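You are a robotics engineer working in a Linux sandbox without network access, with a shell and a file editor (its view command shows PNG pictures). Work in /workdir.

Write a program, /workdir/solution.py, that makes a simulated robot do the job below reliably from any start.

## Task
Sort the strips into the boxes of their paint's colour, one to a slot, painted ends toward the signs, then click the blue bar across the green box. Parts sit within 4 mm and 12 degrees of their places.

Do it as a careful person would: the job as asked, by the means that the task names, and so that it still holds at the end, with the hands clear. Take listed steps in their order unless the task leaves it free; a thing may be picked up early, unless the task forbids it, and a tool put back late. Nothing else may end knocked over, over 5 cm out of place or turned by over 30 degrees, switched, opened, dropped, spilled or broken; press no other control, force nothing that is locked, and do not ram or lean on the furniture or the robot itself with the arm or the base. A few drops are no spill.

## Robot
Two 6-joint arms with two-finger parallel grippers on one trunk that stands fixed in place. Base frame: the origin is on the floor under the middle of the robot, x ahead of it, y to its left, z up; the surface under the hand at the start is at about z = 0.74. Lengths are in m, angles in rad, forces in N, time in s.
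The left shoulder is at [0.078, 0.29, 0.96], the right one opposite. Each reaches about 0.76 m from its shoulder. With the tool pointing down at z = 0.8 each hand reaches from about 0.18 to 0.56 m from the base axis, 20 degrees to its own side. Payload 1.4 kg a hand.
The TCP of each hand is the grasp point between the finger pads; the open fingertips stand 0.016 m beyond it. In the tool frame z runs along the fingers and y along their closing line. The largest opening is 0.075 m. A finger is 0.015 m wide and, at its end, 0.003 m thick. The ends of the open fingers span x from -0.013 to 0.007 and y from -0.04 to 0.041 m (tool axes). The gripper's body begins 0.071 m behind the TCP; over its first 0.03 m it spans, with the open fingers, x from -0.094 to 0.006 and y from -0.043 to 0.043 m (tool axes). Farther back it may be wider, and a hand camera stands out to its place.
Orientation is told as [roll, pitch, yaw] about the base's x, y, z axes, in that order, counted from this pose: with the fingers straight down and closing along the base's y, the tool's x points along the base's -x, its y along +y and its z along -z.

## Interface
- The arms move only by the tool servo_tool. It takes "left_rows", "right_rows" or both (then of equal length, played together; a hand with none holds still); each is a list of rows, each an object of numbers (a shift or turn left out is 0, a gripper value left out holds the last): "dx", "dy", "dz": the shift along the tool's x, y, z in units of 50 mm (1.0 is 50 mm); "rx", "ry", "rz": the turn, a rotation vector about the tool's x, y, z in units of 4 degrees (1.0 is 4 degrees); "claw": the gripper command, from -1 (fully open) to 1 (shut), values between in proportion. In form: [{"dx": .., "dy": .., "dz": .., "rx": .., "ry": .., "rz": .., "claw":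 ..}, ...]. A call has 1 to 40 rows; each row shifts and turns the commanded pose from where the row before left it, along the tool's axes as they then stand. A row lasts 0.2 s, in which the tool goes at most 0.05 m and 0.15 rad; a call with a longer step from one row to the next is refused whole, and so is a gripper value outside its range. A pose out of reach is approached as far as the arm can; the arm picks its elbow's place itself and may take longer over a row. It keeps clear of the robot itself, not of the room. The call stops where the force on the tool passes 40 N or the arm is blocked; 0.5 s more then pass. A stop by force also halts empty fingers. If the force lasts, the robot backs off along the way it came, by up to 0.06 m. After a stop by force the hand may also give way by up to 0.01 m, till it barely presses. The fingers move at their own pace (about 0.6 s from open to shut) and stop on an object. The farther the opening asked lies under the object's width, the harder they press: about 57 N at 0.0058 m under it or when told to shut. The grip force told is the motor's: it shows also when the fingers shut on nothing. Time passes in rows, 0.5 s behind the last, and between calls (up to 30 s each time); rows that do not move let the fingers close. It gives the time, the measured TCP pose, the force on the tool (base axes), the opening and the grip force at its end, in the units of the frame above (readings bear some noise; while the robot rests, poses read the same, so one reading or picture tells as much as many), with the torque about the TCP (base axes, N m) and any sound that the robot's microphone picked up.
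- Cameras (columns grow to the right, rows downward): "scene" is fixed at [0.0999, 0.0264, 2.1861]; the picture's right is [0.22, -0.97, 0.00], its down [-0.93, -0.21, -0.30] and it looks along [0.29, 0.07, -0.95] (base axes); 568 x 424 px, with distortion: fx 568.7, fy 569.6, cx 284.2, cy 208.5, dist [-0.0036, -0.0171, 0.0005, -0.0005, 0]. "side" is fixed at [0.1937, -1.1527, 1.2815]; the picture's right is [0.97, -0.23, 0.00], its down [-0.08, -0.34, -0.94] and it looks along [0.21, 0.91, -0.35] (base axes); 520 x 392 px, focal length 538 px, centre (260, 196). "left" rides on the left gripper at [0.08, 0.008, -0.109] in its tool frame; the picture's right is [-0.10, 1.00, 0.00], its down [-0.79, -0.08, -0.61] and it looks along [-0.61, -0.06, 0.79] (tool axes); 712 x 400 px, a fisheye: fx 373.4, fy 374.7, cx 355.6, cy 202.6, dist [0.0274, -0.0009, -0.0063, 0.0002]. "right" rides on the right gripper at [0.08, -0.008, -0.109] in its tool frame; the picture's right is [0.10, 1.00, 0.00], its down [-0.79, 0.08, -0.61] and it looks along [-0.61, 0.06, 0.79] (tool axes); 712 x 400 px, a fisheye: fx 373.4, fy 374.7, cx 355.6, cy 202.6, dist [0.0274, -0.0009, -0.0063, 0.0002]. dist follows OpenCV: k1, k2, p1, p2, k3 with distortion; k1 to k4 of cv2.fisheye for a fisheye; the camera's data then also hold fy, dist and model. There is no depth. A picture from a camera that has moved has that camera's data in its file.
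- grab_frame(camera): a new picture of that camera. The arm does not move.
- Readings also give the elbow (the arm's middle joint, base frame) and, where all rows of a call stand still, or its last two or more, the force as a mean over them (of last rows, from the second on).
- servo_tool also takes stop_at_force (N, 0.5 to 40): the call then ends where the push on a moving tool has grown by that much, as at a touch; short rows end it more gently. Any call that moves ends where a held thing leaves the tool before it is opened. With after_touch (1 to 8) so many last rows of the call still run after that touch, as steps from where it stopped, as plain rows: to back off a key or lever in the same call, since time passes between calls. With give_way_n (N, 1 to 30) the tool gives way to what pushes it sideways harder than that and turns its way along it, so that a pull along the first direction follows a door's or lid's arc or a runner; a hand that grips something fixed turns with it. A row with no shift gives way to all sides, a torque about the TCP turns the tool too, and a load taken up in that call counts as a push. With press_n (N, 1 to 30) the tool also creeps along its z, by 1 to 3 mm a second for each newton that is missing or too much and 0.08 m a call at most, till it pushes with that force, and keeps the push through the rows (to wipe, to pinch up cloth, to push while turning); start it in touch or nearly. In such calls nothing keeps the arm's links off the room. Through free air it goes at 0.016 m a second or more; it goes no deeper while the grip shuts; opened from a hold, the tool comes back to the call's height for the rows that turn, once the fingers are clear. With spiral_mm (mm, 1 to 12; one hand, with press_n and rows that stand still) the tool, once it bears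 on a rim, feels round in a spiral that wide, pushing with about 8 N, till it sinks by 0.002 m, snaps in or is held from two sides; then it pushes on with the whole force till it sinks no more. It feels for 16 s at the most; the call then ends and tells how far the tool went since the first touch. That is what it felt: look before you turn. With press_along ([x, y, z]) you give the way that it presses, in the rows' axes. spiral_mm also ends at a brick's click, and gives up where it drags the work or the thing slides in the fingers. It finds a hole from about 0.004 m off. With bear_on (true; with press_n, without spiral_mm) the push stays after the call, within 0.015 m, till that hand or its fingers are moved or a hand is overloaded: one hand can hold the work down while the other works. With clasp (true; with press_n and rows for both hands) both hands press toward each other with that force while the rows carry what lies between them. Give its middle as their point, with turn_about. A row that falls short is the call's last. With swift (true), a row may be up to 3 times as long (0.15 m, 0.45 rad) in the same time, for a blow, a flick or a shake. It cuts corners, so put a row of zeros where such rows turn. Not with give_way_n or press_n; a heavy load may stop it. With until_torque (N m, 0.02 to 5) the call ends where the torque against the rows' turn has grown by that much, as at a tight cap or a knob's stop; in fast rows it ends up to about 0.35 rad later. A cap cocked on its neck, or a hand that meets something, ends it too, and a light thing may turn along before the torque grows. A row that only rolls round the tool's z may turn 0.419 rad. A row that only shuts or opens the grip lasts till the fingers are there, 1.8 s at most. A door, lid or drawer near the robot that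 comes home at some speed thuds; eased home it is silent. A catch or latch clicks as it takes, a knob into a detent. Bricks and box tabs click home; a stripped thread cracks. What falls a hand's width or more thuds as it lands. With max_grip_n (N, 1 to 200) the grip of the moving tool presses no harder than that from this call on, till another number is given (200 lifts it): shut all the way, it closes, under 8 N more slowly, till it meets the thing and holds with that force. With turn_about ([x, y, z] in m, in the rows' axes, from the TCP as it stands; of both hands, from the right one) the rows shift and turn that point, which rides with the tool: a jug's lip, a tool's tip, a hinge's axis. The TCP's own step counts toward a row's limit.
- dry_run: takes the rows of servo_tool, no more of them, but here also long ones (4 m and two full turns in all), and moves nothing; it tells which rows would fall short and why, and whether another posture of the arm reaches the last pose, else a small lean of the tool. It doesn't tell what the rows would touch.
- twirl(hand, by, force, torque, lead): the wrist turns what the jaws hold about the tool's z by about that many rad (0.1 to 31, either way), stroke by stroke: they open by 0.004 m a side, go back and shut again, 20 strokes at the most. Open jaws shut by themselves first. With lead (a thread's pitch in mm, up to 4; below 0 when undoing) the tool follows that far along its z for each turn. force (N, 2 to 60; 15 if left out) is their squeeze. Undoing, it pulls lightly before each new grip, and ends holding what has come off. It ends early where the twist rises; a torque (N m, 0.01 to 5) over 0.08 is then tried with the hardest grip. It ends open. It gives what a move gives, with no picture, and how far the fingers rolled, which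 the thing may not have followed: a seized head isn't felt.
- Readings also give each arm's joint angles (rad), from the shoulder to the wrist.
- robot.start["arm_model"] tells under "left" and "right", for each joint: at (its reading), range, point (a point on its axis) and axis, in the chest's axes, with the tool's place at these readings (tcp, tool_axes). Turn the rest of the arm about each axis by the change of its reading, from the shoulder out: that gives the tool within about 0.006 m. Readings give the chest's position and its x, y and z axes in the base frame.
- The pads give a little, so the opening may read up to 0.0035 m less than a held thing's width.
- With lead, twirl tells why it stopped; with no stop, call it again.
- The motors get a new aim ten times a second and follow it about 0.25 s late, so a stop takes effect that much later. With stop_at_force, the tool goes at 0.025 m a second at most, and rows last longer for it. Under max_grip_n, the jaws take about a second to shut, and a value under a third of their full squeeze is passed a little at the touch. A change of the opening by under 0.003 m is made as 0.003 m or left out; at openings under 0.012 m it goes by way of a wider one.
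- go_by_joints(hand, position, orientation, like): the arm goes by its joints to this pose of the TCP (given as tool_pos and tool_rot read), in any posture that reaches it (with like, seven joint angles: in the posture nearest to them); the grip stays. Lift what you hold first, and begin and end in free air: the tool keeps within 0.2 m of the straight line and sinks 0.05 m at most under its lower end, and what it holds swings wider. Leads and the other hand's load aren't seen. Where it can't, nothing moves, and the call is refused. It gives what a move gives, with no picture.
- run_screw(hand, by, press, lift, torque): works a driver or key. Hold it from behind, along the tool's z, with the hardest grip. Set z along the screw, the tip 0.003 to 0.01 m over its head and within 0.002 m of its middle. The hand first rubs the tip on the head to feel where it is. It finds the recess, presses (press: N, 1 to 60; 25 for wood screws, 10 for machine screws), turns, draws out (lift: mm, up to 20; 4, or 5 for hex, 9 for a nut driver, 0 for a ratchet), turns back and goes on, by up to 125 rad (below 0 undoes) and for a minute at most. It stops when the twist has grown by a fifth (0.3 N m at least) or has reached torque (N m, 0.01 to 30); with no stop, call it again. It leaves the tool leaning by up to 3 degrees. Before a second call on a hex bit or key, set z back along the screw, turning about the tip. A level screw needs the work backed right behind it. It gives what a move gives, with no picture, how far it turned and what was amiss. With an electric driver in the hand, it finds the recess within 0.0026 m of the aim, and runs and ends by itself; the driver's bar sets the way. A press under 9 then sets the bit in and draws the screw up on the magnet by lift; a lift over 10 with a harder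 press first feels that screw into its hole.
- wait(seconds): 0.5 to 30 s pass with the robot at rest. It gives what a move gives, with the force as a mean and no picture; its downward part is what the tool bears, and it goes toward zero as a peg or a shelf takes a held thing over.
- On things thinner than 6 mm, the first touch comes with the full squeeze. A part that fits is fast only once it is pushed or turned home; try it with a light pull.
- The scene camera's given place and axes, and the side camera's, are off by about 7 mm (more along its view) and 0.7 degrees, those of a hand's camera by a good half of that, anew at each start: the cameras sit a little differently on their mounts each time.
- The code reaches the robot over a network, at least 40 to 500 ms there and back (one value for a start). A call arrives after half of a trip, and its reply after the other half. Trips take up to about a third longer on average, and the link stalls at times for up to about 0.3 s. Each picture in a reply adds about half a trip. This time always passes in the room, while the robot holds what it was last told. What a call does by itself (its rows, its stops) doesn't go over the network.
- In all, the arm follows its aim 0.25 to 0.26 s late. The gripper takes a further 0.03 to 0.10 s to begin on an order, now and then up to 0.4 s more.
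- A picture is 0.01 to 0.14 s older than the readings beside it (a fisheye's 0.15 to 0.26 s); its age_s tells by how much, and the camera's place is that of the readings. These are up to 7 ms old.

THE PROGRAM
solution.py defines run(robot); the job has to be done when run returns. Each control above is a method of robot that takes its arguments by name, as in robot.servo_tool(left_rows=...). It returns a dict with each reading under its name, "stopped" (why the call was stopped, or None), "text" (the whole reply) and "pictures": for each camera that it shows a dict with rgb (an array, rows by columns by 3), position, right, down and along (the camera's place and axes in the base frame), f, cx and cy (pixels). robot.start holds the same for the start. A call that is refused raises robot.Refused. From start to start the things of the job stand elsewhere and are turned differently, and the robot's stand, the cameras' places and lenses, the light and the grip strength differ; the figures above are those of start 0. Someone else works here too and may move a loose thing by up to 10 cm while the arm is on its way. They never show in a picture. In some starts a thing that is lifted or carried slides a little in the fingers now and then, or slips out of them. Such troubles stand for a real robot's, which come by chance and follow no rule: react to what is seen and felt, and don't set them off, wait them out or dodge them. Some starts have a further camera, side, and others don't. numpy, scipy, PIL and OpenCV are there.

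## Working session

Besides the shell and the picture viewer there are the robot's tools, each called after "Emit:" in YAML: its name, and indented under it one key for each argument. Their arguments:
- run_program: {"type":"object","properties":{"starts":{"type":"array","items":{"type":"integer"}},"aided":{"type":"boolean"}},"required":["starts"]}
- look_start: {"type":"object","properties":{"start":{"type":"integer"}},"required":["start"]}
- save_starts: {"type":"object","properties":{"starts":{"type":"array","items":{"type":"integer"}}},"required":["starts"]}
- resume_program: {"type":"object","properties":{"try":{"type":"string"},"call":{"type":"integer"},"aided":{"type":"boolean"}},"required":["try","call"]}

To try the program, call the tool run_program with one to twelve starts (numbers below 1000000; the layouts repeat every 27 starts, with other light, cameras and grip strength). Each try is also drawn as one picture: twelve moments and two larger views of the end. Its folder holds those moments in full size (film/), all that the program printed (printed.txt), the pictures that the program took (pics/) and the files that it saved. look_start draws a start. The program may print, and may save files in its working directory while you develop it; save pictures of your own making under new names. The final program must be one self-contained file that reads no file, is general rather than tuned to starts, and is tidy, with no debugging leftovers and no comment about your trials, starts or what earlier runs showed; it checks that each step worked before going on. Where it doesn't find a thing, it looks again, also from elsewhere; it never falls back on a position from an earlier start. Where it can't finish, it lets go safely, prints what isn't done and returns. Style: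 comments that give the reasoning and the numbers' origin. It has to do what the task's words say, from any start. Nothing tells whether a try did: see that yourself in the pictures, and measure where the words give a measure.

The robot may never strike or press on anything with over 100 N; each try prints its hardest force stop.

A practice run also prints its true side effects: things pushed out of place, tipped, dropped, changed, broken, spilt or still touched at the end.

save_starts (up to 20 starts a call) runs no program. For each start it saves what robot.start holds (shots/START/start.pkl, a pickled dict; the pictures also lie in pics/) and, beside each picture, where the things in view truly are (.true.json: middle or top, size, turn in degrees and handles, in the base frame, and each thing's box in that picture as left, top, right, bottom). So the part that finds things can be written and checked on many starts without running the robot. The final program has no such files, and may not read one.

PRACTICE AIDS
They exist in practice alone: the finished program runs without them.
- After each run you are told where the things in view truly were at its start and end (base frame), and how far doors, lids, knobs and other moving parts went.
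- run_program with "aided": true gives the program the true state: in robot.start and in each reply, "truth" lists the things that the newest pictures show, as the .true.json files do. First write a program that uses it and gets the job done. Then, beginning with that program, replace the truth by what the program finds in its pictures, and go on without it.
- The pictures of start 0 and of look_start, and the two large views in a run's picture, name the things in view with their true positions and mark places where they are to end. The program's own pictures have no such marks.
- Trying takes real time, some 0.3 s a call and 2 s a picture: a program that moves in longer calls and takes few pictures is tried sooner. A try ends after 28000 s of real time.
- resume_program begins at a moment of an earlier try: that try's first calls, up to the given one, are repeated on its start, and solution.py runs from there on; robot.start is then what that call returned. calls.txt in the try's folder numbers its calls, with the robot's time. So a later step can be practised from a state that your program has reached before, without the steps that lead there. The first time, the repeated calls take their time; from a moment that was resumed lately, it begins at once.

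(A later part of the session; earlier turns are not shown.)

```bash
cd /workdir; cat src/g_bar.py; cat src/h_run.py; cat dev/t_tip.py
```

```text
# ---------------------------------------------------------------------------------- the bar

BAR_OPENING = 35 * MM  # 4 mm to each side of the beam's diagonal
BAR_SEEN = 0.55  # a right fit finds about 0.8 of its edges, a wrong one 0.2
# Ways to take the bar are ranked by a cost that counts degrees of roll, with surcharges for too
# little room or reach.  The worst that is tried has about 2 mm of room between hand and sign.
GOOD_COST, WORST_COST = 60, 130


def bar_grip(back, tilt, roll=0.0):
    """The fingertips go 6 mm past the beam's middle, or until the lower one is 1 mm above the
    table."""
    lower = BAR_OPENING / 2 + 2.5 * MM
    depth = min(6 * MM, ((BAR_MIDDLE - 1) * MM - lower * abs(np.sin(roll))) / np.cos(roll))
    return hold(back, depth, tilt, roll)


def shortfall(room, ease):
    """The millimetres of room short of 14, and of reach short of 5."""
    return (14 - room / MM).clip(0), (5 - 100 * ease).clip(0)


class Bar:
    """It may stand behind the boxes, at the limit of reach; a tilted, rolled hand gets farthest."""

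    def __init__(self, table):
        self.table = table
        self.tried = None  # the poses of bar and tool in the last attempt to bring it nearer
        self.failed = []  # the tool's poses in the attempts that left it where it was
        self.votes = {}  # for each way it may lie: the sum of that shape's shares in the last looks
        back, tilt, roll = np.array(list(product(
            (30, 45, 60, 70, 80, 88), (4, 12, 20, 26, 30, 33, 36, 39), range(-42, 43, 3)))).T
        self.grips = np.array(list(map(bar_grip, back * MM, tilt * DEG, roll * DEG)))
        self.hovers = np.array([withdrawn(BASE, grip, 20 * MM) for grip in self.grips])
        self.costs = abs(roll) + back / 8 + abs(tilt - 20) / 3
        # Poses of the tool with a shut fingertip on a point.  Leaning by over 45 degrees it reaches
        # farther, but the pad no longer touches, and the finger tends to slide.
        ways = np.array(list(product(range(-30, 31, 15), range(8, 66, 3), range(-105, 106, 15))))
        self.pokes = np.array([turn(yaw=aside) @ tilted(lean) @ turn(yaw=spin) @ shift(*-TIP)
                               for aside, lean, spin in ways * DEG])
        self.slippery = ways[:, 1] > 45

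    @property
    def tipped(self):
        """By how many degrees the bar lies tipped over; a slip or a drag can do that."""
        return max(self.votes, key=self.votes.get)

    def install(self):
        """A bar that can't be gripped as its notches demand is first brought to a better place."""
        table = self.table
        table.find_board()
        placer, grip, roll = self.plan_laying()
        reason = "it cannot be brought within reach"
        for _ in range(30):
            try:
                if table.holder:
                    table.put_down(placer, grip)
                bar = self.find()
                facings = [facing for facing in (bar, bar @ HALF_TURN)
                           if placer.ease(facing @ grip) > 0
                           and table.hand_room(placer, facing @ grip) > 8 * MM]
                if not facings:
                    self.bring_nearer(bar)
                    continue
                self.take(placer, facings[0], grip)
                if self.tipped:
                    self.turn_up(placer, grip)
                    continue
                snaps = placer.snaps
                self.lay(placer, roll)
                return self.click(placer, snaps)
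            except Trouble as trouble:
                reason = str(trouble)
                table.back_off()
        raise Trouble(f"the bar does not get into its place ({reason})")

    # ------------------------------------------------------------------------------ seeing

    def find(self):
        """From above, for the signs hide it from a hand.  It stands on the table or on a box."""
        table, doubt = self.table, spread([5, 5, 0.1], [FIXED, FIXED, 3])
        self.votes = dict.fromkeys(BAR_HEIGHTS, 0.0)
        for view in (view for arm in table.arms for view in table.overviews(arm)):
            for on_box, height in ((False, BAR_MIDDLE), (True, BOX_FOOT + BAR_SEAT + 4)):
                bar, _ = spot(view, BAR_PATCHES, height, ANY_YAW, (0.15, 0.95, -0.7, 0.8))
                if (table.room(table.arms[0], bar[:3, 3]) < 0) == on_box:
                    bar, share = best_of(see_bar(view, raised(bar, height * MM), doubt, tipped)
                                         for tipped in BAR_HEIGHTS)
                    if share > BAR_SEEN:
                        return bar
        raise Trouble("it is not found")

    def see_lying(self, arm, view, found, last):
        """Measure the bar near where it was last seen, and more widely round where it was found:
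        the arm's readings can be 9 mm and 2 degrees off.  Behind a sign, the last look stands."""
        view.screens = [(self.table.boxes[arm], BOX_BULK + [[-2 * MM], [2 * MM]])]
        if len(bar_shape().seen(view, last)) < 50:  # a sixth of its edges
            return last
        doubt = spread([3, 5, 2], [FIXED, 0.6, 2])
        fits = {tipped: best_of([see_bar(view, last, doubt, tipped),
                                 see_bar(view, found, 2 * doubt, tipped)]) for tipped in self.votes}
        for tipped, (_, share) in fits.items():
            self.votes[tipped] += share
        bar, share = fits[self.tipped]
        if share < BAR_SEEN:
            raise Trouble("it is not where it was")
        return bar

    def see_held(self, arm, view, doubt):
        """Correct the held bar's pose; if that fails, look farther, for it may have slid."""
        guess = arm.tool @ arm.held
        if arm.opening < (2 * BAR_SIDE + 0.5) * MM:  # the beam lies flat against the pads
            guess = guess @ turn(roll=np.arcsin(arm.held[1, 2]) * np.sign(arm.held[1, 1]))
        for widen in (1, 4):
            bar, share = see_bar(view, guess, widen * doubt)
            if share > 0.6:
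                arm.held = inverse(arm.tool) @ bar
                return
        raise Trouble("it has moved in the fingers")

    # ------------------------------------------------------------------------------ fetching

    def bring_nearer(self, bar):
        """Take the bar up if there is a good grip, else drag it toward a place that has one."""
        if self.tried is not None and np.linalg.norm((self.tried[0] - bar)[:2, 3]) < 12 * MM:
            self.failed.append(self.tried[1])
        cost, arm, facing, grip = self.best_grip(bar)
        drag = None
        if cost > GOOD_COST:  # dragging has to be clearly better, unless there is no grip at all
            drag = self.best_drag(bar, cost - 10 if cost < WORST_COST else np.inf)
        if drag is not None:
            self.tried = (bar, drag[1])
            self.drag(bar, *drag)
        elif cost < WORST_COST:
            self.tried = (bar, facing @ grip)
            self.fetch(arm, facing, grip)
        else:
            raise Trouble("it lies out of reach")

    def setbacks(self, tools):
        """An added cost for each failed attempt from a like pose, so that another gets its turn."""
        return sum(30 * (abs(tools - failed).max((1, 2)) < 0.15) for failed in self.failed)

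    def best_grip(self, bar):
        """The best way to take the bar up: its cost, the arm, the bar's pose and the grip."""
        best = (np.inf, None, None, None)
        for arm, facing in product(self.table.arms, (bar, bar @ HALF_TURN)):
            ease = arm.ease(facing @ self.grips)
            near = np.flatnonzero(ease > -0.03)
            tools = facing @ np.stack([self.grips[near], self.hovers[near]])
            room = self.table.hand_room(arm, tools).min(0)
            room += bar[2, 3] - TABLE - BAR_MIDDLE * MM  # on a box, the fingers may dip into it
            tight, far = shortfall(room, ease[near])
            costs = self.costs[near] + 8 * tight + 4 * far + self.setbacks(tools[0])
            if costs.min(initial=np.inf) < best[0]:
                best = (costs.min(), arm, facing, self.grips[near[costs.argmin()]])
        return best

    def best_drag(self, bar, limit):
        """The best drag that costs less than limit with the grip after it: the arm, the tool's
        first pose, a step of 20 mm and their number.  None if there is none.

        The bar is 24 mm high and 22 mm wide: drawn over 25 degrees off its length, it might tip.
        """
        table, goals, best = self.table, [], None
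        for end, veer in product((0, 180), range(-24, 25, 12)):
            step = (bar @ turn(yaw=(end + veer) * DEG))[:3, 0] * 20 * MM
            for count in range(2, 17, 2):
                goal = shift(*count * step) @ bar
                line = carry(goal, np.linspace(*BAR_ENDS, 9))
                if table.room(table.arms[0], line).min() < (BAR_SIDE + 4) * MM:
                    break
                goals.append((self.best_grip(goal)[0] + 2 * count + abs(veer) / 4, step, count))
        for goal_cost, step, count in sorted(goals, key=lambda goal: goal[0])[:8]:
            if goal_cost < min(limit, WORST_COST):
                cost, arm, start, count = self.best_stroke(bar, step, count)
                if goal_cost + cost < limit:
                    limit, best = goal_cost + cost, (arm, start, step, count)
        return best

    def best_stroke(self, bar, step, count):
        """The best way to draw the bar by up to so many steps: its cost, the arm, the tool's first
        pose and the number of steps.  A stroke that ends early costs more.

        A shut fingertip on its top reaches 50 mm farther than a grip, and fits between the signs.
        """
        best = (np.inf, None, None, 0)
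        for arm, along in product(self.table.arms, np.arange(-80, 81, 20) * MM):
            tools = arm.facing(bar @ shift(along, 0, BEAM * MM)) @ self.pokes
            risks = 30.0 * self.slippery
            for done in range(count + 1):
                moved = shift(*done * step) @ tools
                ease, room = arm.ease(moved), self.table.hand_room(arm, moved, 0)
                tight, far = shortfall(room, ease)
                free = (ease > -0.03) & (room > 4 * MM)
                if not free.any():
                    break
                tools, risks = tools[free], np.maximum(risks, 5 * tight + 2 * far)[free]
                costs = risks + self.setbacks(tools) + 15 * np.log(count / max(done, 1))
                if done >= 2 and costs.min() < best[0]:
                    best = (costs.min(), arm, tools[costs.argmin()], done)
        return best

    def drag(self, found, arm, start, step, count):
        """Draw the bar along the table.  It follows a finger that bears on it with 2 N or more."""
        self.table.use(arm)
        arm.travel(raised(start, 25 * MM), opening=0)
        bar = found
        for height in (14, 5):
            bar = self.see_lying(arm, arm.look(), found, bar)
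            touch = raised(shift(*(bar - found)[:3, 3]) @ start, height * MM)
            arm.move(touch, speed=0.04)
        arm.settle(touch, [TIP], 2 * MM)
        touch, bearing = raised(touch, -6 * MM), arm.bearing(3.5)
        arm.move(touch, speed=0.02, free=False, rest=0)
        arm.follow([touch], rest=3, free=False, bearing=bearing)
        for _ in range(count):
            last, touch = touch, shift(*step) @ touch
            arm.follow(between(last, touch, 7 * MM, 1), rest=1, free=False, bearing=bearing)
            if (abs(arm.miss(touch, [TIP])) > np.array([15, 15, 8]) * MM).any():
                break  # the finger is caught, or has slid off
        arm.relax()
        arm.lift()

    def fetch(self, arm, bar, grip):
        """Take the bar up and see how it is held: nearer the shoulder, with no sign in the way,
        but no nearer than 0.35 m, where it would meet the robot's body."""
        self.take(arm, bar, grip)
        back = np.clip(np.linalg.norm(arm.from_shoulder(arm.tool)) - 0.35, 0, 0.13)
        arm.travel(arm.cleared(shift(*arm.facing(arm.tool)[:3, 0] * -back) @ arm.tool))
        self.see_held(arm, arm.look(), spread([4, 2, 2], [4, 2, 2]))

    def take(self, arm, found, grip):
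        """Take the bar from the table.  A rolled hand holds the beam by two opposite edges, which
        lie so low that the lower finger has to feel for the table."""
        def see(view, last):
            return self.see_lying(arm, view, found, last)

        bar, _ = self.table.reach_for(arm, found, raised(grip, 3 * MM), see, BAR_OPENING, 20 * MM)
        if abs(grip[2, 1]) > np.sin(15 * DEG):
            arm.press(5, way=(bar @ grip - withdrawn(bar, grip, 1))[:3, 3])
            bar = see(arm.look(), bar)
        # Not quite shut at first: if the upper finger misses its edge, the lower one only nudges
        # the bar by 4 mm.  On the beam the fingers read 1 mm under its width, or more.
        width = 2 * (BEAM if self.tipped % 180 else BAR_SIDE) * MM
        arm.grip(width - 3.5 * MM, rest=4)
        if arm.opening < width - 2 * MM:
            arm.grip(BAR_OPENING)
            raise Trouble("the fingers have missed it")
        arm.held = inverse(arm.tool) @ bar
        arm.held[1, 3] = 0  # the fingers centre it
        arm.grip(0)
        arm.lift()
        arm.rise()

    def turn_up(self, arm, grip):
        """Give a tipped bar a quarter turn toward standing.

        The hand can't lie flat on the table, so it lets the bar go on an edge, after 65 degrees:
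        by its cross-section, the bar balances on that edge at 55 degrees or less.
        """
        roll, heights = 65 * np.sign(self.tipped), BAR_HEIGHTS[self.tipped]
        outline = list(product([0], (-BAR_SIDE, BAR_SIDE), (-BAR_MIDDLE, BEAM)))
        height = -carry(turn((self.tipped - roll) * DEG), outline)[:, 2].min() * MM
        arm.held = arm.held @ shift(z=(heights - BAR_MIDDLE) * MM) @ turn(roll * DEG)
        place, rolled = self.table.free_place(arm, arm, grip, height), inverse(arm.held)
        arm.travel(raised(place @ rolled, 30 * MM), rest=0)
        arm.move(raised(place @ rolled, 2 * MM), speed=0.04, free=False)
        arm.held = None
        arm.grip(arm.opening + 10 * MM)
        arm.move(withdrawn(place, rolled, 45 * MM), speed=0.04, free=False, rest=0)

    # ------------------------------------------------------------------------------ fitting

    def seat(self, arm):
        """The bar's pose in the notches, with its x pointing away from this arm's side."""
        return self.table.boxes[arm] @ shift(z=BAR_SEAT * MM) @ turn(yaw=-arm.side * np.pi / 2)

    def plan_laying(self):
        """The arm, grip and roll with which the bar reaches its notches most nearly level.  Less
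        weight goes to a grip near its middle, an upright hand and ease; a tie, to the left arm."""
        options = []
        for arm, back, tilt, roll in product(self.table.arms, (40, 55, 70), (22, 30, 36),
                                             range(-24, 25, 2)):
            grip = bar_grip(back * MM, tilt * DEG)
            tool = self.seat(arm) @ turn(roll * DEG) @ grip
            ease = min(arm.ease(tool), arm.ease(raised(tool, 20 * MM)))
            if ease > 0.03:
                cost = abs(roll) + back / 15 + tilt / 8 - 10 * min(ease, 0.3) - arm.side
                options.append((cost, arm, grip, roll * DEG))
        if not options:
            raise Trouble("the notches are out of reach")
        return min(options, key=lambda option: option[0])[1:]

    def lay(self, arm, roll):
        """Lay the bar into the green box's notches.

        Its legs straddle the box with 2 mm of play.  So the near leg goes down first, clear of its
        wall, and is brought up against it.  The notches leave as little: a bar that has landed
        on the rim drops into them when the loosened fingers stroke it from side to side.
        """
        def at(x, height, slope=5 * DEG):
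            """The tool with the bar's near end this far along and above its seat."""
            end = shift(-HALF_BAR * MM)
            return (self.seat(arm) @ shift(x * MM, 0, height * MM) @ end @ turn(roll, -slope)
                    @ inverse(end) @ inverse(arm.held))

        def look():
            """Measure bar and boxes, and say how far the near end lies above its seat."""
            view = arm.look()
            self.see_held(arm, view, spread([2, 1, 1], [2, 1, 1]))
            self.table.see_boxes(arm, view.without_blue())
            return carry(inverse(self.seat(arm)) @ arm.tool @ arm.held, BAR_ENDS[0])[2]

        arm.travel(at(0, 45), rest=0)
        arm.move(at(-3, 30), speed=0.05)
        look()
        for _ in range(3):
            arm.move(raised(arm.tool, max(0, (at(-3, 20) - arm.tool)[2, 3])), at(-3, 22),
                     speed=0.05)
            look()
            arm.move(at(-3, 19), speed=0.04)  # the leg then hangs 4 mm above the rim
            arm.settle(at(-3, 19), carry(arm.held, BAR_ENDS), np.array([1.3, 2, 3]) * MM,
                       self.seat(arm))
            arm.move(at(-3, 0), speed=0.02, free=False)
            if look() < 5 * MM:  # a leg that stands on the wall holds it 7 mm up
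                break
        arm.move(at(4.5, 1), at(4, 0, 0), speed=0.02, free=False)
        arm.relax()
        level, arm.held = at(1, 3, 0), None
        arm.grip(28 * MM)  # with 3 mm to each side, strokes of 5.5 mm move it by 2.5 mm
        across = self.seat(arm)[:3, 1] * 5.5 * MM
        arm.move(shift(*across) @ level, shift(*-across) @ level, level, speed=0.02, free=False)
        arm.grip(BAR_OPENING)
        arm.move(raised(arm.tool, 30 * MM), speed=0.05, rest=0)

    def click(self, arm, snaps):
        """Check that the bar lies in its notches, and press its middle with the shut fingertips
        until the arm has heard more than so many snaps.  It snaps at a reading of about 22 N."""
        def above(height, tilt):
            top = arm.facing(raised(self.seat(arm), (BEAM + height) * MM))
            return top @ tilted(tilt * DEG) @ shift(*-TIP)

        tilt = next((tilt for tilt in range(20, 44, 2) if arm.ease(above(0, tilt)) > 0.1), 44)
        for _ in range(3):
            if arm.snaps > snaps:
                return
            arm.travel(above(60, tilt), opening=0, rest=4)
            view = arm.look()
            self.table.see_boxes(arm, view.without_blue())
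            bar, share = see_bar(view, self.seat(arm), spread([1.5, 2, 3], [3, 1.5, 0.7]))
            off = carry(inverse(self.seat(arm)) @ bar, BAR_ENDS) - BAR_ENDS
            if share < BAR_SEEN or abs(off).max() > 4 * MM:  # on the rim it lies 7 mm too high
                raise Trouble("it does not lie in its notches")
            arm.move(above(8, tilt), speed=0.05)
            arm.settle(above(6, tilt), [TIP], 2 * MM)
            arm.press(28, 34 * MM, step=2 * MM)
            arm.relax()
            arm.move(above(30, tilt), speed=0.05, rest=0)
        if arm.snaps == snaps:
            raise Trouble("it does not snap in")


# ---------------------------------------------------------------------------------- the job

def run(robot):
    table = Table(robot)
    slots = sum(count for _, count in BOXES.values())
    try:
        table.survey()
        Strips(table).sort()
        Bar(table).install()
        print(f"Done: {len(table.placed)} strips are in their slots and the bar has clicked in.")
    except (Trouble, robot.Refused) as trouble:
        print(f"Not done: {slots - len(table.placed)} of {slots} strips are not in their slots and "
              f"the bar has not clicked in, because {trouble}.")
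    # What is still held is set down on the table, and the hands go clear.
    for _ in range(3):
        with suppress(Trouble, robot.Refused):
            table.back_off()
            if table.holder:
                table.put_down(table.holder, inverse(table.holder.held))
            table.use(None)
            return
    print("An arm could not set down its load or go clear; it stays where it is.")


def run(robot):
    table = Table(robot); table.survey()
    job = Bar(table); table.find_board()
    placer, grip, roll = job.plan_laying()
    def get():
        for _ in range(8):
            try:
                if table.holder: table.put_down(placer, grip)
                bar = job.find()
                facings = [f for f in (bar, bar @ HALF_TURN) if placer.ease(f @ grip) > 0 and table.hand_room(placer, f @ grip) > 8 * MM]
                if not facings: job.bring_nearer(bar); continue
                job.take(placer, facings[0], grip)
                print(_Proxy.npic, 'votes', {k: round(float(v), 2) for k, v in job.votes.items()}, 'opening', round(placer.opening * 1000, 1)); return
            except Trouble as t: print(t); table.back_off()
    for fake in (-90, None, 90, 'again', None, None):
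        get()
        if fake == 'again':   # on to its back
            job.votes = {-job.tipped: 1}
        elif fake: job.votes = {fake: 1}
        if not job.tipped: print('stands'); continue
        print('turn', job.tipped)
        if fake in (90, -90): placer.held = placer.held @ shift(z=0.005)
        job.turn_up(placer, grip)
        placer.look()
        table.back_off()
    get()
    table.put_down(placer, grip)
    table.use(None)
```

```bash
cd /workdir; cat src/c_shapes.py
```

```text
# ---------------------------------------------------------------------------------- the hand

# Corners of the finger at +y, counted from its inner face: the tip's edge, the inner face's back
# and front edges, the outer outline, and points that close its shadow in the picture.
FINGER = np.array([[5.6, 0, 16.5], [6.0, 2.1, 16.6], [-6.1, -0.4, 12.7], [-42.6, 1.6, -29.6],
                   [7.0, -0.3, 9.0], [7.8, 3.4, -57.9], [7.2, 3.0, 13.2], [7.4, 7.5, -12.7],
                   [7.6, 25.0, -55.0], [7.8, 24.8, -64.1], [7, 25, -90], [7, 0, -90],
                   [-50, 0, -60], [-2, 0, 17]])
TIP = FINGER[0] * MM  # the lowest corner of a finger that leans ahead
# Balls (x, y, z, radius) that enclose that finger, and the gripper's rail, the wrist and the
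# camera.  Measured in side-camera pictures.
FINGER_BALLS = np.array([(4, 0, 13, 3), (3, 0.5, 2, 5), (2, 1.5, -10, 6), (1, 3.5, -20, 7),
                         (0, 7, -31, 8), (0, 12, -42, 8), (0, 16, -55, 9), (-20, 3.5, -20, 7),
                         (-18, 9, -36, 8), (-35, 9, -35, 8), (-22, 16, -55, 9), (-45, 16, -55, 9),
                         (-65, 17, -62, 10), (-85, 17, -62, 10)]) * MM
PALM_BALLS = np.array([(x, y, -78, 9) for x in (0, -22, -44, -65, -86) for y in (-35, 35)]
                      + [(-43, 0, -120, 30), (45, 0, -118, 12), (88, 0, -120, 22)]) * MM


def hand_balls(tool, opening=35 * MM):
    """The centres and radii of the hand's balls, for a tool pose or a stack of them."""
    finger = FINGER_BALLS + [0, opening / 2, 0, 0]
    balls = np.r_[finger, finger * [1, -1, 1, 1], PALM_BALLS]
    centres = balls[:, :3] @ np.swapaxes(tool[..., :3, :3], -1, -2) + tool[..., None, :3, 3]
    return centres, balls[:, 3]


def finger_corners(opening):
    return [(FINGER + [0, opening / MM / 2, 0]) * [1, side, 1] for side in (1, -1)]


def finger_shape(opening):
    """The tips weigh most: it is they that have to be placed."""
    shape = Shape()
    for corner in finger_corners(opening):
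        for start, end, weight, spacing in ((0, 1, 3, 0.5), (2, 3, 1, 2), (4, 5, 0.3, 2),
                                            (6, 7, 1, 1), (7, 8, 1, 1), (8, 9, 0.5, 1)):
            shape.edge(corner[start], corner[end], weight=weight, spacing=spacing)
    return shape


def finger_shadow(view, tool, opening):
    """The pixels that the fingers and the gripper's rail cover, with 3 to spare."""
    mask = np.zeros(view.blind.shape, np.uint8)
    for corners in finger_corners(opening):
        pixels = view.pixels(tool, corners * MM).round().astype(np.int32)
        for part in ([0, 1, 2, 3, 4, 5, 6, 7, 13], [3, 5, 7, 8, 9, 10, 11, 12]):
            cv2.fillConvexPoly(mask, cv2.convexHull(pixels[part]), 1)
    mask[int(view.pixels(tool, [7 * MM, 0, -60 * MM])[1]):] = 1
    return cv2.dilate(mask, np.ones((7, 7))) > 0


def hold(back, depth, tilt, roll=0.0):
    """The tool in a long thing's frame: the fingertips are so far before and below its middle."""
    return turn(roll) @ shift(-back, 0, -depth) @ tilted(tilt) @ shift(*-TIP)


def withdrawn(thing, grip, by):
    """The tool drawn back from its grip, across the thing and along the fingers' faces."""
    way = np.cross([1, 0, 0], grip[:3, 1])
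    return thing @ shift(*by * way * np.sign(way[2])) @ grip


# ---------------------------------------------------------------------------------- the things

HALF_STRIP, STRIP_MIDDLE, STRIP_SIDE = 86, 6, 1.1  # half its length, height and thickness
BORDER = 41  # the paint begins this far from a strip's middle
PITCH, COMB = 22, 56  # from slot to slot, and from the middle to each of the two combs
COMBS = np.array([[-COMB, 0, 0], [COMB, 0, 0]]) * MM
RACK_SLOTS = (3.5 - np.arange(8)) * PITCH
RACK_SEAT = 26  # height of a strip's middle in a rack
BOXES = {"yellow": (163, 4), "green": (0, 8), "red": (-163, 4)}  # y of the middle, slots
BOX_SLOTS = {colour: y + ((count - 1) / 2 - np.arange(count)) * PITCH
             for colour, (y, count) in BOXES.items()}
BOX_FOOT = 5.5  # the boxes' frame lies this far above the table, in their mounting plate
BOX_SEAT, RIM, NOTCH, SIGN = 21, 35, 27.3, 60  # heights in that frame
HALF_BAR, BAR_SIDE, BEAM = 102.2, 11, 8  # half the length, width and height of the bar's beam
BAR_MIDDLE, BAR_SEAT = 16, 36.3  # height of the beam's middle on its legs, and in the notches
BAR_HEIGHTS = {0: BAR_MIDDLE, 90: BAR_SIDE, -90: BAR_SIDE, 180: BEAM}  # that height when tipped
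BAR_ENDS = np.array([[-HALF_BAR, 0, 0], [HALF_BAR, 0, 0]]) * MM

# How the things look from above, for spot.
BOX_PATCHES = [(colour, 90, y - count * PITCH / 2 - 10, y + count * PITCH / 2 + 10)
               for colour, (y, count) in BOXES.items()]
RACK_PATCHES = [("brown", 80, -90, 90)]
STRIP_PATCHES = [("light", HALF_STRIP, -3, 3)]
BAR_PATCHES = [("blue", 102, -14, 14)]  # its top and one side
ANY_YAW = np.arange(0, 180, 2) * DEG

# What the hand has to keep clear of, as blocks between two corners.  The signs count as thick, or
# they would slip through between the balls that stand for the hand.
BOX_BULK = np.array([[(-104, -221, -99), (104, 221, 2)], [(-91, -218, -99), (91, 218, RIM)]]
                    + [[(70, y - 43, -99), (93, y + 43, SIGN)] for y, _ in BOXES.values()]) * MM
RACK_BULK = np.array([[(-95, -93, -99), (60, 93, 9)], [(-87, -92, -99), (87, 92, 32)]]) * MM
BOARD_BULK = np.array([[(0, -212, -99), (300, 212, 80)], [(45, -212, -99), (300, 212, 262)]]) * MM
BODY_BULK = np.array([[(-200, -500, 0), (175, 500, 860)]]) * MM  # as dry_run tells it


def clearance(frame, bulk, points):
    """How far each point lies outside a thing's blocks."""
    points = carry(inverse(frame), points)[..., None, :]
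    outside = np.maximum(bulk[:, 0] - points, points - bulk[:, 1])
    return (np.linalg.norm(outside.clip(0), axis=-1) + outside.max(-1).clip(None, 0)).min(-1)


def add_combs(shape, slots, y0, y1, foot, top, mouth):
    """Two combs, 8 mm thick.  mouth is half a slot's width at the top."""
    for x in (-COMB, COMB):
        shape.block(x - 4, x + 4, y0, y1, 0, top - 4)
        shape.edge((x - 4, y0, foot), (x - 4, y1, foot), (-1, 0, 0), weight=0.4)
        for start, end in zip(np.r_[slots + mouth, y0], np.r_[y1, slots - mouth]):
            shape.face(x - 4, x + 4, start, end, top, "xX")
            shape.face(x - 4, x + 4, start, end, top, "yY", spacing=3)


def add_strip(shape, y, z):
    """A strip on edge.  Only its top shows well: the sides mirror what is around them."""
    outline = (-HALF_STRIP, HALF_STRIP, y - STRIP_SIDE, y + STRIP_SIDE)
    shape.face(*outline, z + STRIP_MIDDLE, "yY")
    shape.block(*outline, z - STRIP_MIDDLE, z + STRIP_MIDDLE)


def strip_shape(ends=False):
    """One strip; if asked, with its ends and the border of its paint, which lies toward +x."""
    shape = Shape()
    add_strip(shape, 0, 0)
    if ends:
        side, top = STRIP_SIDE, STRIP_MIDDLE
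        shape.face(-HALF_STRIP, HALF_STRIP, -side, side, top, "xX", weight=3, spacing=0.5)
        shape.edge((BORDER, -side, top), (BORDER, side, top), weight=3, spacing=0.5)
    return shape


def rack_shape(filled):
    """A rack with strips in these slots."""
    shape = Shape()
    shape.face(-94.7, 60, -92.2, 92.2, 8.6, "xyY", lighter=0)
    add_combs(shape, RACK_SLOTS, -91, 91, 8.6, 29.3, 3.45)
    for y in filled:
        add_strip(shape, y, RACK_SEAT)
    return shape


def boxes_shape(filled=()):
    """The three boxes on their plate, with strips in these slots.  Faint edges weigh less."""
    shape = Shape()
    inner, outer, plate, floor, half_sign = 88, 90.4, 2, 4.4, 42.25
    for colour, (y, count) in BOXES.items():
        near, far = count * PITCH / 2 + 7, count * PITCH / 2 + 10.2
        shape.face(-outer, outer, y - far, y + far, RIM, "xX")
        shape.face(-inner, inner, y - near, y + near, RIM, "xX", lighter=-1)
        walls = [(-inner, inner, RIM)]
        if colour == "green":
            walls = [(-inner, -12, RIM), (-10.5, 10.5, NOTCH), (12, inner, RIM)]
        for x0, x1, top in walls:
            for y0, y1 in ((y - far, y - near), (y + near, y + far)):
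                shape.face(x0, x1, y0, y1, top, "yY")
                shape.block(x0, x1, y0, y1, 0, top)
        for x0, x1, top in ((-outer, -inner, RIM), (inner, outer, RIM), (-outer, outer, floor)):
            shape.block(x0, x1, y - far, y + far, 0, top)
        shape.face(-outer, outer, y - far, y + far, plate, lighter=0, weight=0.5)
        shape.face(-inner, inner, y - near, y + near, floor, weight=0.3)
        add_combs(shape, BOX_SLOTS[colour], y - near, y + near, floor, 24, 3.15)
        sign = [(outer, y + side * half_sign, z)
                for side, z in ((1, RIM), (1, SIGN), (-1, SIGN), (-1, RIM))]
        for start, end in zip(sign, sign[1:]):
            shape.edge(start, end, weight=0.3)
        shape.block(outer, outer + 2, y - half_sign, y + half_sign, RIM, SIGN)
    shape.face(-104, 104, -220.8, 220.8, plate, weight=0.5)
    for y in filled:
        add_strip(shape, y, BOX_SEAT)
    return shape


def board_shape():
    """The instruction board's white face, which leans back from its foot by 30 degrees."""
    shape = Shape()
    corners = [(0, -211.3, 0), (0, 211.3, 0), (149, 211.3, 262), (149, -211.3, 262)]
    for start, end in zip(corners, corners[1:] + corners[:1]):
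        shape.edge(start, end, np.mean(corners, 0) - start, spacing=8)
    return shape


def bar_shape(tipped=0):
    """The bar, tipped over by so many degrees, in the frame that it would have standing there.
    The ends weigh most: they alone tell where it lies lengthwise."""
    shape = Shape()
    for z, sides, weight, spacing in ((BEAM, "xX", 1, 1.5), (BEAM, "yY", 0.3, 4),
                                      (-BEAM, "yY", 0.15, 4), (-BAR_MIDDLE, "xX", 0.5, 2)):
        shape.face(-HALF_BAR, HALF_BAR, -BAR_SIDE, BAR_SIDE, z, sides, 0, weight=weight,
                   spacing=spacing)
    shape.block(-HALF_BAR, HALF_BAR, -BAR_SIDE, BAR_SIDE, -BEAM, BEAM)
    for x in (-HALF_BAR, HALF_BAR):  # its legs, which are 2.5 mm thick
        inner = x - np.sign(x) * 2.5
        shape.block(*sorted((x, inner)), -BAR_SIDE, BAR_SIDE, -BAR_MIDDLE, BEAM)
        for y in (-BAR_SIDE, BAR_SIDE):
            shape.edge((x, y, -BAR_MIDDLE), (x, y, BEAM), weight=0.5, spacing=3)
        if tipped:  # only then their inner faces show
            for z in (-BEAM, -BAR_MIDDLE):
                shape.edge((inner, -BAR_SIDE, z), (inner, BAR_SIDE, z), spacing=1.5)
    lying = shift(z=(BAR_HEIGHTS[tipped] - BAR_MIDDLE) * MM) @ turn(tipped * DEG)
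    shape.rows[:, :3] = carry(lying, shape.rows[:, :3])
    shape.rows[:, 3:6] = shape.rows[:, 3:6] @ lying[:3, :3].T
    shape.blocks = np.sort(carry(lying, shape.blocks), axis=1)
    return shape


def see_bar(view, guess, doubt, tipped=0):
    """As fit, first with all but the bar blacked out.  That blurs its outline by a pixel, which
    is 5 mm in range, so the picture itself has the last word."""
    shape = bar_shape(tipped)
    bar, blue_share = fit(view.only_blue(), shape, guess, doubt)
    bar, share = refine(view, shape, bar, guess, doubt, (3, 2, 2))
    return bar, min(blue_share, share)


def paint_seen(view, rack):
    """For each slot, colour and end (far, near): how many points of that paint show."""
    colours = view.colours()
    points = np.array([[(end * x, y, RACK_SEAT + STRIP_MIDDLE)
                        for x in range(BORDER + 7, HALF_STRIP - 4, 3)]
                       for y in RACK_SLOTS for end in (1, -1)]) * MM
    pixels, shown = view.pixels(rack, points), view.shows(rack, points)
    return np.stack([(sample(colours[colour], pixels) * shown).sum(1).reshape(-1, 2)
                     for colour in BOXES], 1)


def paint_named(votes):
    """A slot's colour, and whether its painted end points ahead."""
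    colour, end = np.unravel_index(np.argmax(votes), votes.shape)
    return list(BOXES)[colour], end == 0


def lengthwise(view, strip, within=60):
    """Slide a lone strip's pose along its line to where its top shows bare metal and paint.

    Returns that pose and the turn (none or half) that points its x toward the paint.  The top is
    the lightest point across the line.  Its saturation is 0.1 where bare and 0.35 where painted.
    """
    x, y = np.mgrid[-HALF_STRIP - within:HALF_STRIP + within, -8:8.1:0.5]
    points = np.dstack([x, y, np.full_like(x, STRIP_MIDDLE)]) * MM
    colour = sample(view.balanced(), view.pixels(strip, points))
    light = colour.max(2)
    top = colour[np.arange(len(x)), np.argmax(light * (abs(y) <= 1.5), 1)]
    paint = np.ptp(top, axis=1) > 0.2 * top.max(1) + 8
    bare = (top.max(1) > 1.4 * np.median(light, 1) + 10) & ~paint
    shown = view.shows(strip, points.mean(1))
    painted = np.arange(-HALF_STRIP, HALF_STRIP) >= BORDER
    scores = np.array([np.correlate((2 * bare - 1) * shown, ~part)
                       + np.correlate((2 * paint - 1) * shown, part)
                       for part in (painted, painted[::-1])])
    slides = np.arange(-within, within + 1)
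    way, k = np.unravel_index(np.argmax(scores - abs(slides) / 50), scores.shape)
    # Points that agree less those that don't: a strip gives over 0.8 of all that show.
    if scores[way, k] <= 0.65 * shown[k:k + len(painted)].sum():
        raise Trouble("a strip does not stand where it was")
    return strip @ shift(slides[k] * MM), (NO_TURN, HALF_TURN)[way]


def near_end(view, strip, within=4.5):
    """How far along the strip its bare end shows from where it should; 0 if it doesn't show.

    The end face mirrors its surroundings.  If they are dark or coloured, the whiteness rises at
    its upper edge; else it rises at the lower one, which counts less, for a rim may hide it.
    Where no end is, grain and reflections give rises of about 0.1 a millimetre.
    """
    offsets, rise = np.arange(-within, within, 0.1), 0
    for z, weight in ((STRIP_MIDDLE, 1), (-STRIP_MIDDLE, 0.6)):
        points = np.stack(np.broadcast_arrays(offsets - HALF_STRIP, [[-0.4], [0], [0.4]], z), -1)
        white = sample(view.image, view.pixels(strip, points * MM)).mean(0).min(1)
        rise += 10 * weight * gaussian_filter1d(np.log(white + 30), 3, order=1).clip(0)
    return offsets[np.argmax(rise)] * MM if rise.max() > 0.18 else 0.0
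```

```bash
cd /workdir; cat src/f_strips.py; cat dev/wrap.py; cat dev/s.sh; ls runs | tail -8; cat runs/034*/printed.txt | head -50
```

```text
# ---------------------------------------------------------------------------------- the strips

LEAST_TILT = 20 * DEG  # from here on the camera sees both combs
MOST_TILT = 39 * DEG  # the camera then hangs 20 mm above the fingertips
STRIP_OPENING = 14 * MM  # in a comb the neighbours stand 21 mm away, and a finger is 7 mm thick


def strip_grip(tilt):
    """The fingertips reach to 1 mm above the strip's lower edge, between its middle and the near
    comb: from there the camera has the near end in view."""
    return hold(32 * MM, 5 * MM, tilt)


def least_tilt(arm, strip):
    """Leaning the fingers ahead lengthens the arm's reach."""
    for tilt in np.arange(LEAST_TILT, MOST_TILT, 2 * DEG):
        if arm.ease(strip @ strip_grip(tilt)) > 0:
            return tilt
    return np.inf


class Strips:
    def __init__(self, table):
        self.table = table

    def sort(self):
        """In the order of the instruction board.  Strips that face the wrong way come last in each
        rack: they get the inner slots, where the other arm may be the better one."""
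        waiting = self.table.waiting
        for colour, arm, ahead in product(BOXES, self.table.arms, (True, False)):
            for slot in [y for y, paint in waiting[arm].items() if paint == (colour, ahead)]:
                self.sort_one(arm, slot)

    def sort_one(self, arm, rack_slot):
        table = self.table
        colour, ahead = table.waiting[arm][rack_slot]
        slot = max((y for y in BOX_SLOTS[colour] if y not in table.placed),
                   key=lambda y: y * arm.side)
        above = shift(0, slot * MM, (RIM + 12) * MM)
        tilts = {other: least_tilt(other, table.boxes[other] @ above) for other in table.arms}
        # Passing a strip over is worth 14 degrees of tilt, unless it has to be put down anyway.
        passing = (14 if ahead else 1) * DEG
        placer = min(tilts, key=lambda other: tilts[other] + passing * (other is not arm))
        if tilts[placer] > MOST_TILT:
            raise Trouble(f"a {colour} slot is out of reach")
        grip, ready = strip_grip(tilts[placer]), ahead and placer is arm
        self.pick(arm, rack_slot, tilts[placer] if ready else LEAST_TILT)
        reason = "it cannot be gripped as its slot demands"
        for _ in range(8):
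            try:
                if not ready:
                    # Standing the strip on the table and taking it anew turns it round, passes it
                    # to the other arm, or mends a grip that has slid.
                    standing = table.put_down(placer, grip) if table.holder else self.find(placer)
                    ready = self.take_up(standing, placer, grip)
                if ready:
                    self.place(placer, slot)
                    table.placed.append(slot)
                    return
            except Trouble as trouble:
                reason, ready = str(trouble), False
                table.back_off()
        raise Trouble(f"a {colour} strip does not get into its slot ({reason})")

    def pick(self, arm, slot, tilt):
        """Take a strip out of the arm's rack."""
        table = self.table
        colour, ahead = table.waiting[arm][slot]
        in_rack = shift(0, slot * MM, RACK_SEAT * MM)

        def see(view, _):
            return table.see_rack(arm, view) @ in_rack

        for _ in range(4):
            strip = table.rack[arm] @ in_rack
            grip = strip_grip(min(max(tilt, least_tilt(arm, strip)), MOST_TILT))
            try:
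                strip, view = table.reach_for(arm, strip, grip, see, STRIP_OPENING, 20 * MM)
                self.take(arm, view, strip, NO_TURN if ahead else HALF_TURN)
                del table.waiting[arm][slot]
                return
            except Trouble:
                arm.held = None
                arm.grip(STRIP_OPENING)
                table.find_rack(arm)
        raise Trouble(f"a {colour} strip cannot be taken from its rack")

    def take(self, arm, view, strip, facing):
        """Shut the fingers on the strip that this view shows between them.  facing turns the
        pose's x, which points away from the hand, toward the paint."""
        if facing is NO_TURN:  # a strip has a few millimetres of play in its rack
            strip = strip @ shift(near_end(view, strip))
        arm.held = inverse(arm.tool) @ strip @ facing
        arm.grip(0)

    def find(self, arm):
        """Look for a strip that stands on the bare table.  It scores 0.4, clutter under 0.2."""
        table = self.table
        area = (0.15, table.boxes[arm][0, 3] + 0.12, -0.6, 0.7)
        for view in table.overviews(arm):
            view.screens = table.obstacles(arm, 8 * MM)
            strip, score = spot(view, STRIP_PATCHES, 2 * STRIP_MIDDLE, ANY_YAW, area)
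            if score > 0.28:
                return raised(strip, STRIP_MIDDLE * MM)
        raise Trouble("it is not found")

    def take_up(self, standing, placer, wanted):
        """Take a strip from the table: with the grip that is wanted, or else in any way, so that
        it can be put in a better place.  Says whether it is held as wanted."""
        table, shape = self.table, strip_shape(ends=True)
        ways = [(placer, standing, wanted)] + [
            (arm, standing @ facing, strip_grip(tilt * DEG))
            for tilt, arm, facing in product((20, 30, 38, 10, 0), table.arms, (NO_TURN, HALF_TURN))]
        for arm, strip, grip in ways:
            if arm.ease(strip @ grip) > 0 and table.hand_room(arm, strip @ grip) > 5 * MM:
                break
        else:
            raise Trouble("it lies out of reach")

        def see(view, guess):
            """First its line, then its place on that line, then both.  An error in height shifts
            it lengthwise by two or three times as much, hence the several beginnings."""
            line, _ = fit(view, strip_shape(), levelled(guess, standing[2, 3]),
                          spread([FIXED, 7, FIXED], [FIXED, FIXED, 2]))
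            rough, facing = lengthwise(view, line)
            return best_of(fit(view, shape, rough @ shift(along * MM) @ facing,
                               spread([4, 1, 1.5], [0.1, 1, 0.5]))
                           for along in (0, -6, 6, -12))[0] @ facing

        strip, _ = table.reach_for(arm, strip, raised(grip, 4 * MM), see, 30 * MM, 18 * MM)
        # Seen from above, a lone strip's height is uncertain.  Fingertips on the table settle it,
        # and its near end then tells where it stands lengthwise.
        if not arm.press(4):
            raise Trouble("the table is not felt")
        view, tip = arm.look(), carry(arm.tool, TIP)
        strip, facing = lengthwise(view, levelled(strip, tip[2] + STRIP_MIDDLE * MM))
        for _ in range(3):
            strip = strip @ shift(z=carry(inverse(strip), tip)[2] + STRIP_MIDDLE * MM)
            if facing is NO_TURN:
                strip = strip @ shift(near_end(view, strip, 12))
            strip, share = refine(view, shape, strip @ facing, strip @ facing,
                                  spread([1, 2, 0.05], [0.1, 1, 1]))
            strip = strip @ facing
        if share < 0.7:
            raise Trouble("it is not between the fingers")
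        self.take(arm, view, strip, facing)
        return grip is wanted and facing is NO_TURN

    def see_held(self, arm, view):
        """Correct the held strip's pose: it twists a little as the pads take it.

        The camera looks along the strip, so it can't tell a slide from a swing between the pads.
        Both move the near end in the picture, though, and 1.3 mm is all that the box forgives.
        """
        strip, share = fit(view, strip_shape(), arm.tool @ arm.held,
                           spread([FIXED, 1, FIXED], [FIXED, FIXED, 0.8]))
        if share < 0.4 or abs(near_end(view, strip)) > 1.3 * MM:
            raise Trouble("it has moved in the fingers")
        arm.held = inverse(arm.tool) @ strip

    def place(self, arm, slot):
        """Put the held strip into a slot.

        The box is only 4 mm longer than the strip.  So the near end, which the camera sees, dips
        in first, well clear of its wall; then the strip draws back to that wall, which leaves the
        same room for the far end.  Sloping by 3.5 degrees, that end stays 10 mm higher till then.
        """
        table = self.table

        def at(x, height, slope=3.5 * DEG):
            """The tool with the strip x mm ahead, and its near lower corner at this height."""
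            corner = shift(-HALF_STRIP * MM, 0, -STRIP_MIDDLE * MM)
            return (table.boxes[arm] @ shift((x - HALF_STRIP) * MM, slot * MM, height * MM)
                    @ turn(pitch=-slope) @ inverse(corner) @ inverse(arm.held))

        def look():
            view = arm.look()
            table.see_boxes(arm, view)
            self.see_held(arm, view)

        def miss(*where):
            """The strip's misses at the near and the far comb."""
            return arm.miss(at(*where), carry(arm.held, COMBS), table.boxes[arm])

        down = BOX_SEAT - STRIP_MIDDLE
        arm.lift()
        arm.travel(at(-25, SIGN + 12), rest=0)
        arm.move(at(-4, RIM + 10), speed=0.07)
        for _ in range(3):
            look()
            arm.move(at(2.3, RIM + 4), speed=0.04)
            arm.settle(at(2.3, RIM + 4), carry(arm.held, COMBS), np.array([1.2, 2, 2]) * MM)
            arm.move(at(2.3, RIM - 4), at(-1.5, RIM - 6), speed=0.025, free=False)
            for _ in range(6):  # just above the combs, whose mouths catch 2 mm to either side
                look()
                off = miss(-1.5, RIM - 6)
                if (abs(off[:, 1]) < 1 * MM).all() and off[0, 0] < 1.2 * MM:
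                    break
                arm.move(at(-1.5, RIM - 6), speed=0.03, free=arm.force[2] < 3)
            arm.move(at(-1.5, down + 6), at(-1, down - 0.5, 0), speed=0.02, free=False)
            table.see_boxes(arm, arm.look())
            if miss(-1, down, 0)[0, 2] < 4.5 * MM:  # in a slot's mouth it would hang 5 to 9 mm high
                return self.release(arm, slot)
            arm.move(raised(arm.tool, 10 * MM), at(0, RIM + 8), speed=0.04)
        raise Trouble("it does not go in")

    def release(self, arm, slot):
        """Let go and check from aside, where a strip that is not down in both combs shows off its
        line.  Such a strip is taken again."""
        arm.relax()
        tool, held, arm.held = arm.tool, arm.held, None
        arm.grip(STRIP_OPENING - 2 * MM)
        arm.move(raised(tool, 25 * MM), speed=0.05, rest=0)
        for aside in (40, -40):
            arm.move(shift(0, aside * arm.side * MM, 50 * MM) @ tool, speed=0.1)
            view = arm.look()
            with suppress(Trouble):
                seat = self.table.see_boxes(arm, view) @ shift(0, slot * MM, BOX_SEAT * MM)
                if Crossings(view, strip_shape(), seat, 3).share(1.5) > 0.75:
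                    return
        arm.move(raised(tool, 30 * MM), tool, speed=0.04, free=False)
        arm.held = held
        arm.grip(0)
        raise Trouble("it is not seated")


# ---- development wrapper
import pickle as _pk, traceback as _tb
np.set_printoptions(precision=4, suppress=True, linewidth=200)
_LOG = []
_TXT = []
def note(*a):
    _TXT.append('[%d %.0f] ' % (_Proxy.npic, _Proxy.time) + ' '.join(str(np.round(x, 2)) if isinstance(x, (np.ndarray, float, np.floating)) else str(x) for x in a))
class _Proxy:
    npic = 0; time = 0
    def __init__(s, r):
        s._r = r; s.start = r.start; s.Refused = r.Refused; _LOG.append(('start', {}, r.start))
    def __getattr__(s, n):
        f = getattr(s._r, n)
        def g(**k):
            r = f(**k); d = dict(r)
            if d.get('pictures'):
                _Proxy.npic += 1
                d['pictures'] = {c: dict(p, rgb=cv2.imencode('.png', p['rgb'])[1]) for c, p in d['pictures'].items()}
            _Proxy.time = r.get('time', _Proxy.time)
            if r.get('stopped') or 'out of reach' in r.get('text', ''): note('STOP', r.get('stopped'), [l for l in r['text'].split('\n') if 'reach' in l])
            for key in r:
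                if 'sound' in key or 'hear' in key: note('SOUND', key, r[key])
            _LOG.append((n, k, d)); return r
        return g
import sys as _sys
_FITS = []
def _who(n=2):
    f = _sys._getframe(n)
    while f.f_code.co_name in ('<genexpr>', '<listcomp>', 'best_of', 'w', 'fit', 'see_bar'): f = f.f_back
    return f.f_code.co_name
_fit, _see_bar, _refine, _lengthwise, _near_end, _spot, _search = fit, see_bar, refine, lengthwise, near_end, spot, search
_BAR_ROWS = len(bar_shape().rows)
def _keep(view, rows, guess, doubt, r, what):
    note(what, r[1], to_step(inverse(guess) @ r[0]) * 1000, r[0][:3, 3] * 1000)
    _FITS.append(dict(pic=_Proxy.npic, camera=view.camera, blind=np.packbits(view.blind), screens=view.screens, rows=rows, guess=guess, doubt=doubt, frame=r[0], share=r[1])); return r
def fit(view, shape, guess, doubt):
    r = _fit(view, shape, guess, doubt); who = _who()
    return r if len(shape.rows) == _BAR_ROWS or who in ('sweep', 'best_in_row', 'find_board') else _keep(view, len(shape.rows), guess, doubt, r, 'fit:' + who)
def see_bar(view, guess, doubt, tipped=0):
    return _keep(view, _BAR_ROWS, guess, doubt, _see_bar(view, guess, doubt, tipped), 'bar:' + _who() + (' t%d' % tipped if tipped else ''))
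def refine(view, shape, frame, guess, doubt, *a):
    r = _refine(view, shape, frame, guess, doubt, *a)
    if _sys._getframe(1).f_code.co_name == 'take_up': note('touched', r[1], to_step(inverse(guess) @ r[0]) * 1000, r[0][:3, 3] * 1000)
    return r
def lengthwise(view, strip):
    r = _lengthwise(view, strip); note('lengthwise', (inverse(strip) @ r[0])[0, 3] * 1000, r[1] is NO_TURN); return r
def near_end(*a):
    r = _near_end(*a); note('end', r * 1000); return r
def spot(view, patches, *a):
    r = _spot(view, patches, *a); note('spot', patches[0][0], r[0][:2, 3] * 1000, np.arctan2(r[0][1, 0], r[0][0, 0]) / DEG, r[1]); return r
def search(*a):
    r = _search(*a); note('search', r[1]); return r
def _trouble(s, m):
    Exception.__init__(s, m); note('TROUBLE', _who(), m)
Trouble.__init__ = _trouble
def _trace(cls, name, after=None):
    f = getattr(cls, name)
    def w(s, *a, **k):
        if after is None: note('>', name, *[x.name if isinstance(x, Arm) else x[:3, 3] * 1000 if isinstance(x, np.ndarray) and x.shape == (4, 4) else x for x in a])
        r = f(s, *a, **k)
        if after is not None: note('<', name, *after(s, r, a))
        return r
    setattr(cls, name, w)
for _c, _n in ((Strips, 'sort_one'), (Strips, 'take_up'), (Strips, 'place'), (Bar, 'drag'), (Bar, 'fetch'), (Bar, 'take'), (Bar, 'lay'), (Bar, 'turn_up'), (Bar, 'click'), (Table, 'put_down')): _trace(_c, _n)
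_trace(Arm, 'press', lambda s, r, a: (r, s.tool[:3, 3] * 1000, s.force))
_trace(Table, 'calibrate', lambda s, r, a: [x.offsets * 1000 for x in s.arms])
_trace(Table, 'free_place', lambda s, r, a: (r[:3, 3] * 1000, np.arctan2(r[1, 0], r[0, 0]) / DEG))
_trace(Strips, 'take', lambda s, r, a: (to_step(inverse(a[0].held))[:3] * 1000,))
_share = Crossings.share
def _sh(s, within=1.0):
    r = _share(s, within)
    if within == 1.5: note('seated', r)
    return r
Crossings.share = _sh
_run = run
def run(robot):
    try:
        p = _Proxy(robot); _run(p); p.grab_frame(camera='scene')
    except BaseException:
        note(_tb.format_exc()); print(_tb.format_exc()[-600:])
    finally:
        open('notes.txt', 'w').write('\n'.join(_TXT) + '\n'); _pk.dump(_LOG, open('log.pkl', 'wb')); _pk.dump(_FITS, open('fits.pkl', 'wb'))
_trace(Table, 'find_board', lambda s, r, a: ([f[0][:3, 3] * 1000 for f in s.fixtures], s.arms[0].farthest * 1000))
#!/bin/bash
# summary of a batch
for d in /workdir/runs/$1_*; do echo "== $(basename $d) seated $(grep -c '] seated' $d/notes.txt) min $(grep '] seated' $d/notes.txt | awk '{print $4}' | sort -n | head -1) ups $(grep -c '> take_up' $d/notes.txt) pics $(tail -1 $d/notes.txt | cut -d']' -f1)] $(grep -c 'heard snap' $d/notes.txt) snap"; grep -E 'TROUBLE|STOP|SOUND|Error' $d/notes.txt | grep -v 'heard snap' | tr -s ' ' | cut -c1-120 | head -${2:-10}; done
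029_start414
030_start414
031_start0
031_start414
032_start414
033_start306
034_start297
034_start311
27 votes {0: 2.69, 90: 1.71, -90: 1.95, 180: 1.81} opening 21.1
turn -90
ine 918, in travel
    self.move(goal, before=between(self.tool, start, 0.03, 0.1) + way + way[-1:], **options)
    ~~~~~~~~~^^^^^^^^^^^^^^^^^^^^^^^^^^^^^^^^^^^^^^^^^^^^^^^^^^^^^^^^^^^^^^^^^^^^^^^^^^^^^^^
  File "solution.py", line 900, in move
    self.follow(path[1:-1], **options)
    ~~~~~~~~~~~^^^^^^^^^^^^^^^^^^^^^^^
  File "solution.py", line 890, in follow
    self.play(aims + aims[-1:] * rest, opening)
    ~~~~~~~~~^^^^^^^^^^^^^^^^^^^^^^^^^^^^^^^^^^
  File "solution.py", line 876, in play
    raise Trouble(f"the {self.name} arm was stopped")
<run_path>.Trouble: the left arm was stopped

26 votes {0: 1.86, 90: 1.31, -90: 1.29, 180: 1.33} opening 21.1
turn -90
ine 918, in travel
    self.move(goal, before=between(self.tool, start, 0.03, 0.1) + way + way[-1:], **options)
    ~~~~~~~~~^^^^^^^^^^^^^^^^^^^^^^^^^^^^^^^^^^^^^^^^^^^^^^^^^^^^^^^^^^^^^^^^^^^^^^^^^^^^^^^
  File "solution.py", line 900, in move
    self.follow(path[1:-1], **options)
    ~~~~~~~~~~~^^^^^^^^^^^^^^^^^^^^^^^
  File "solution.py", line 890, in follow
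    self.play(aims + aims[-1:] * rest, opening)
    ~~~~~~~~~^^^^^^^^^^^^^^^^^^^^^^^^^^^^^^^^^^
  File "solution.py", line 876, in play
    raise Trouble(f"the {self.name} arm was stopped")
<run_path>.Trouble: the left arm was stopped
```

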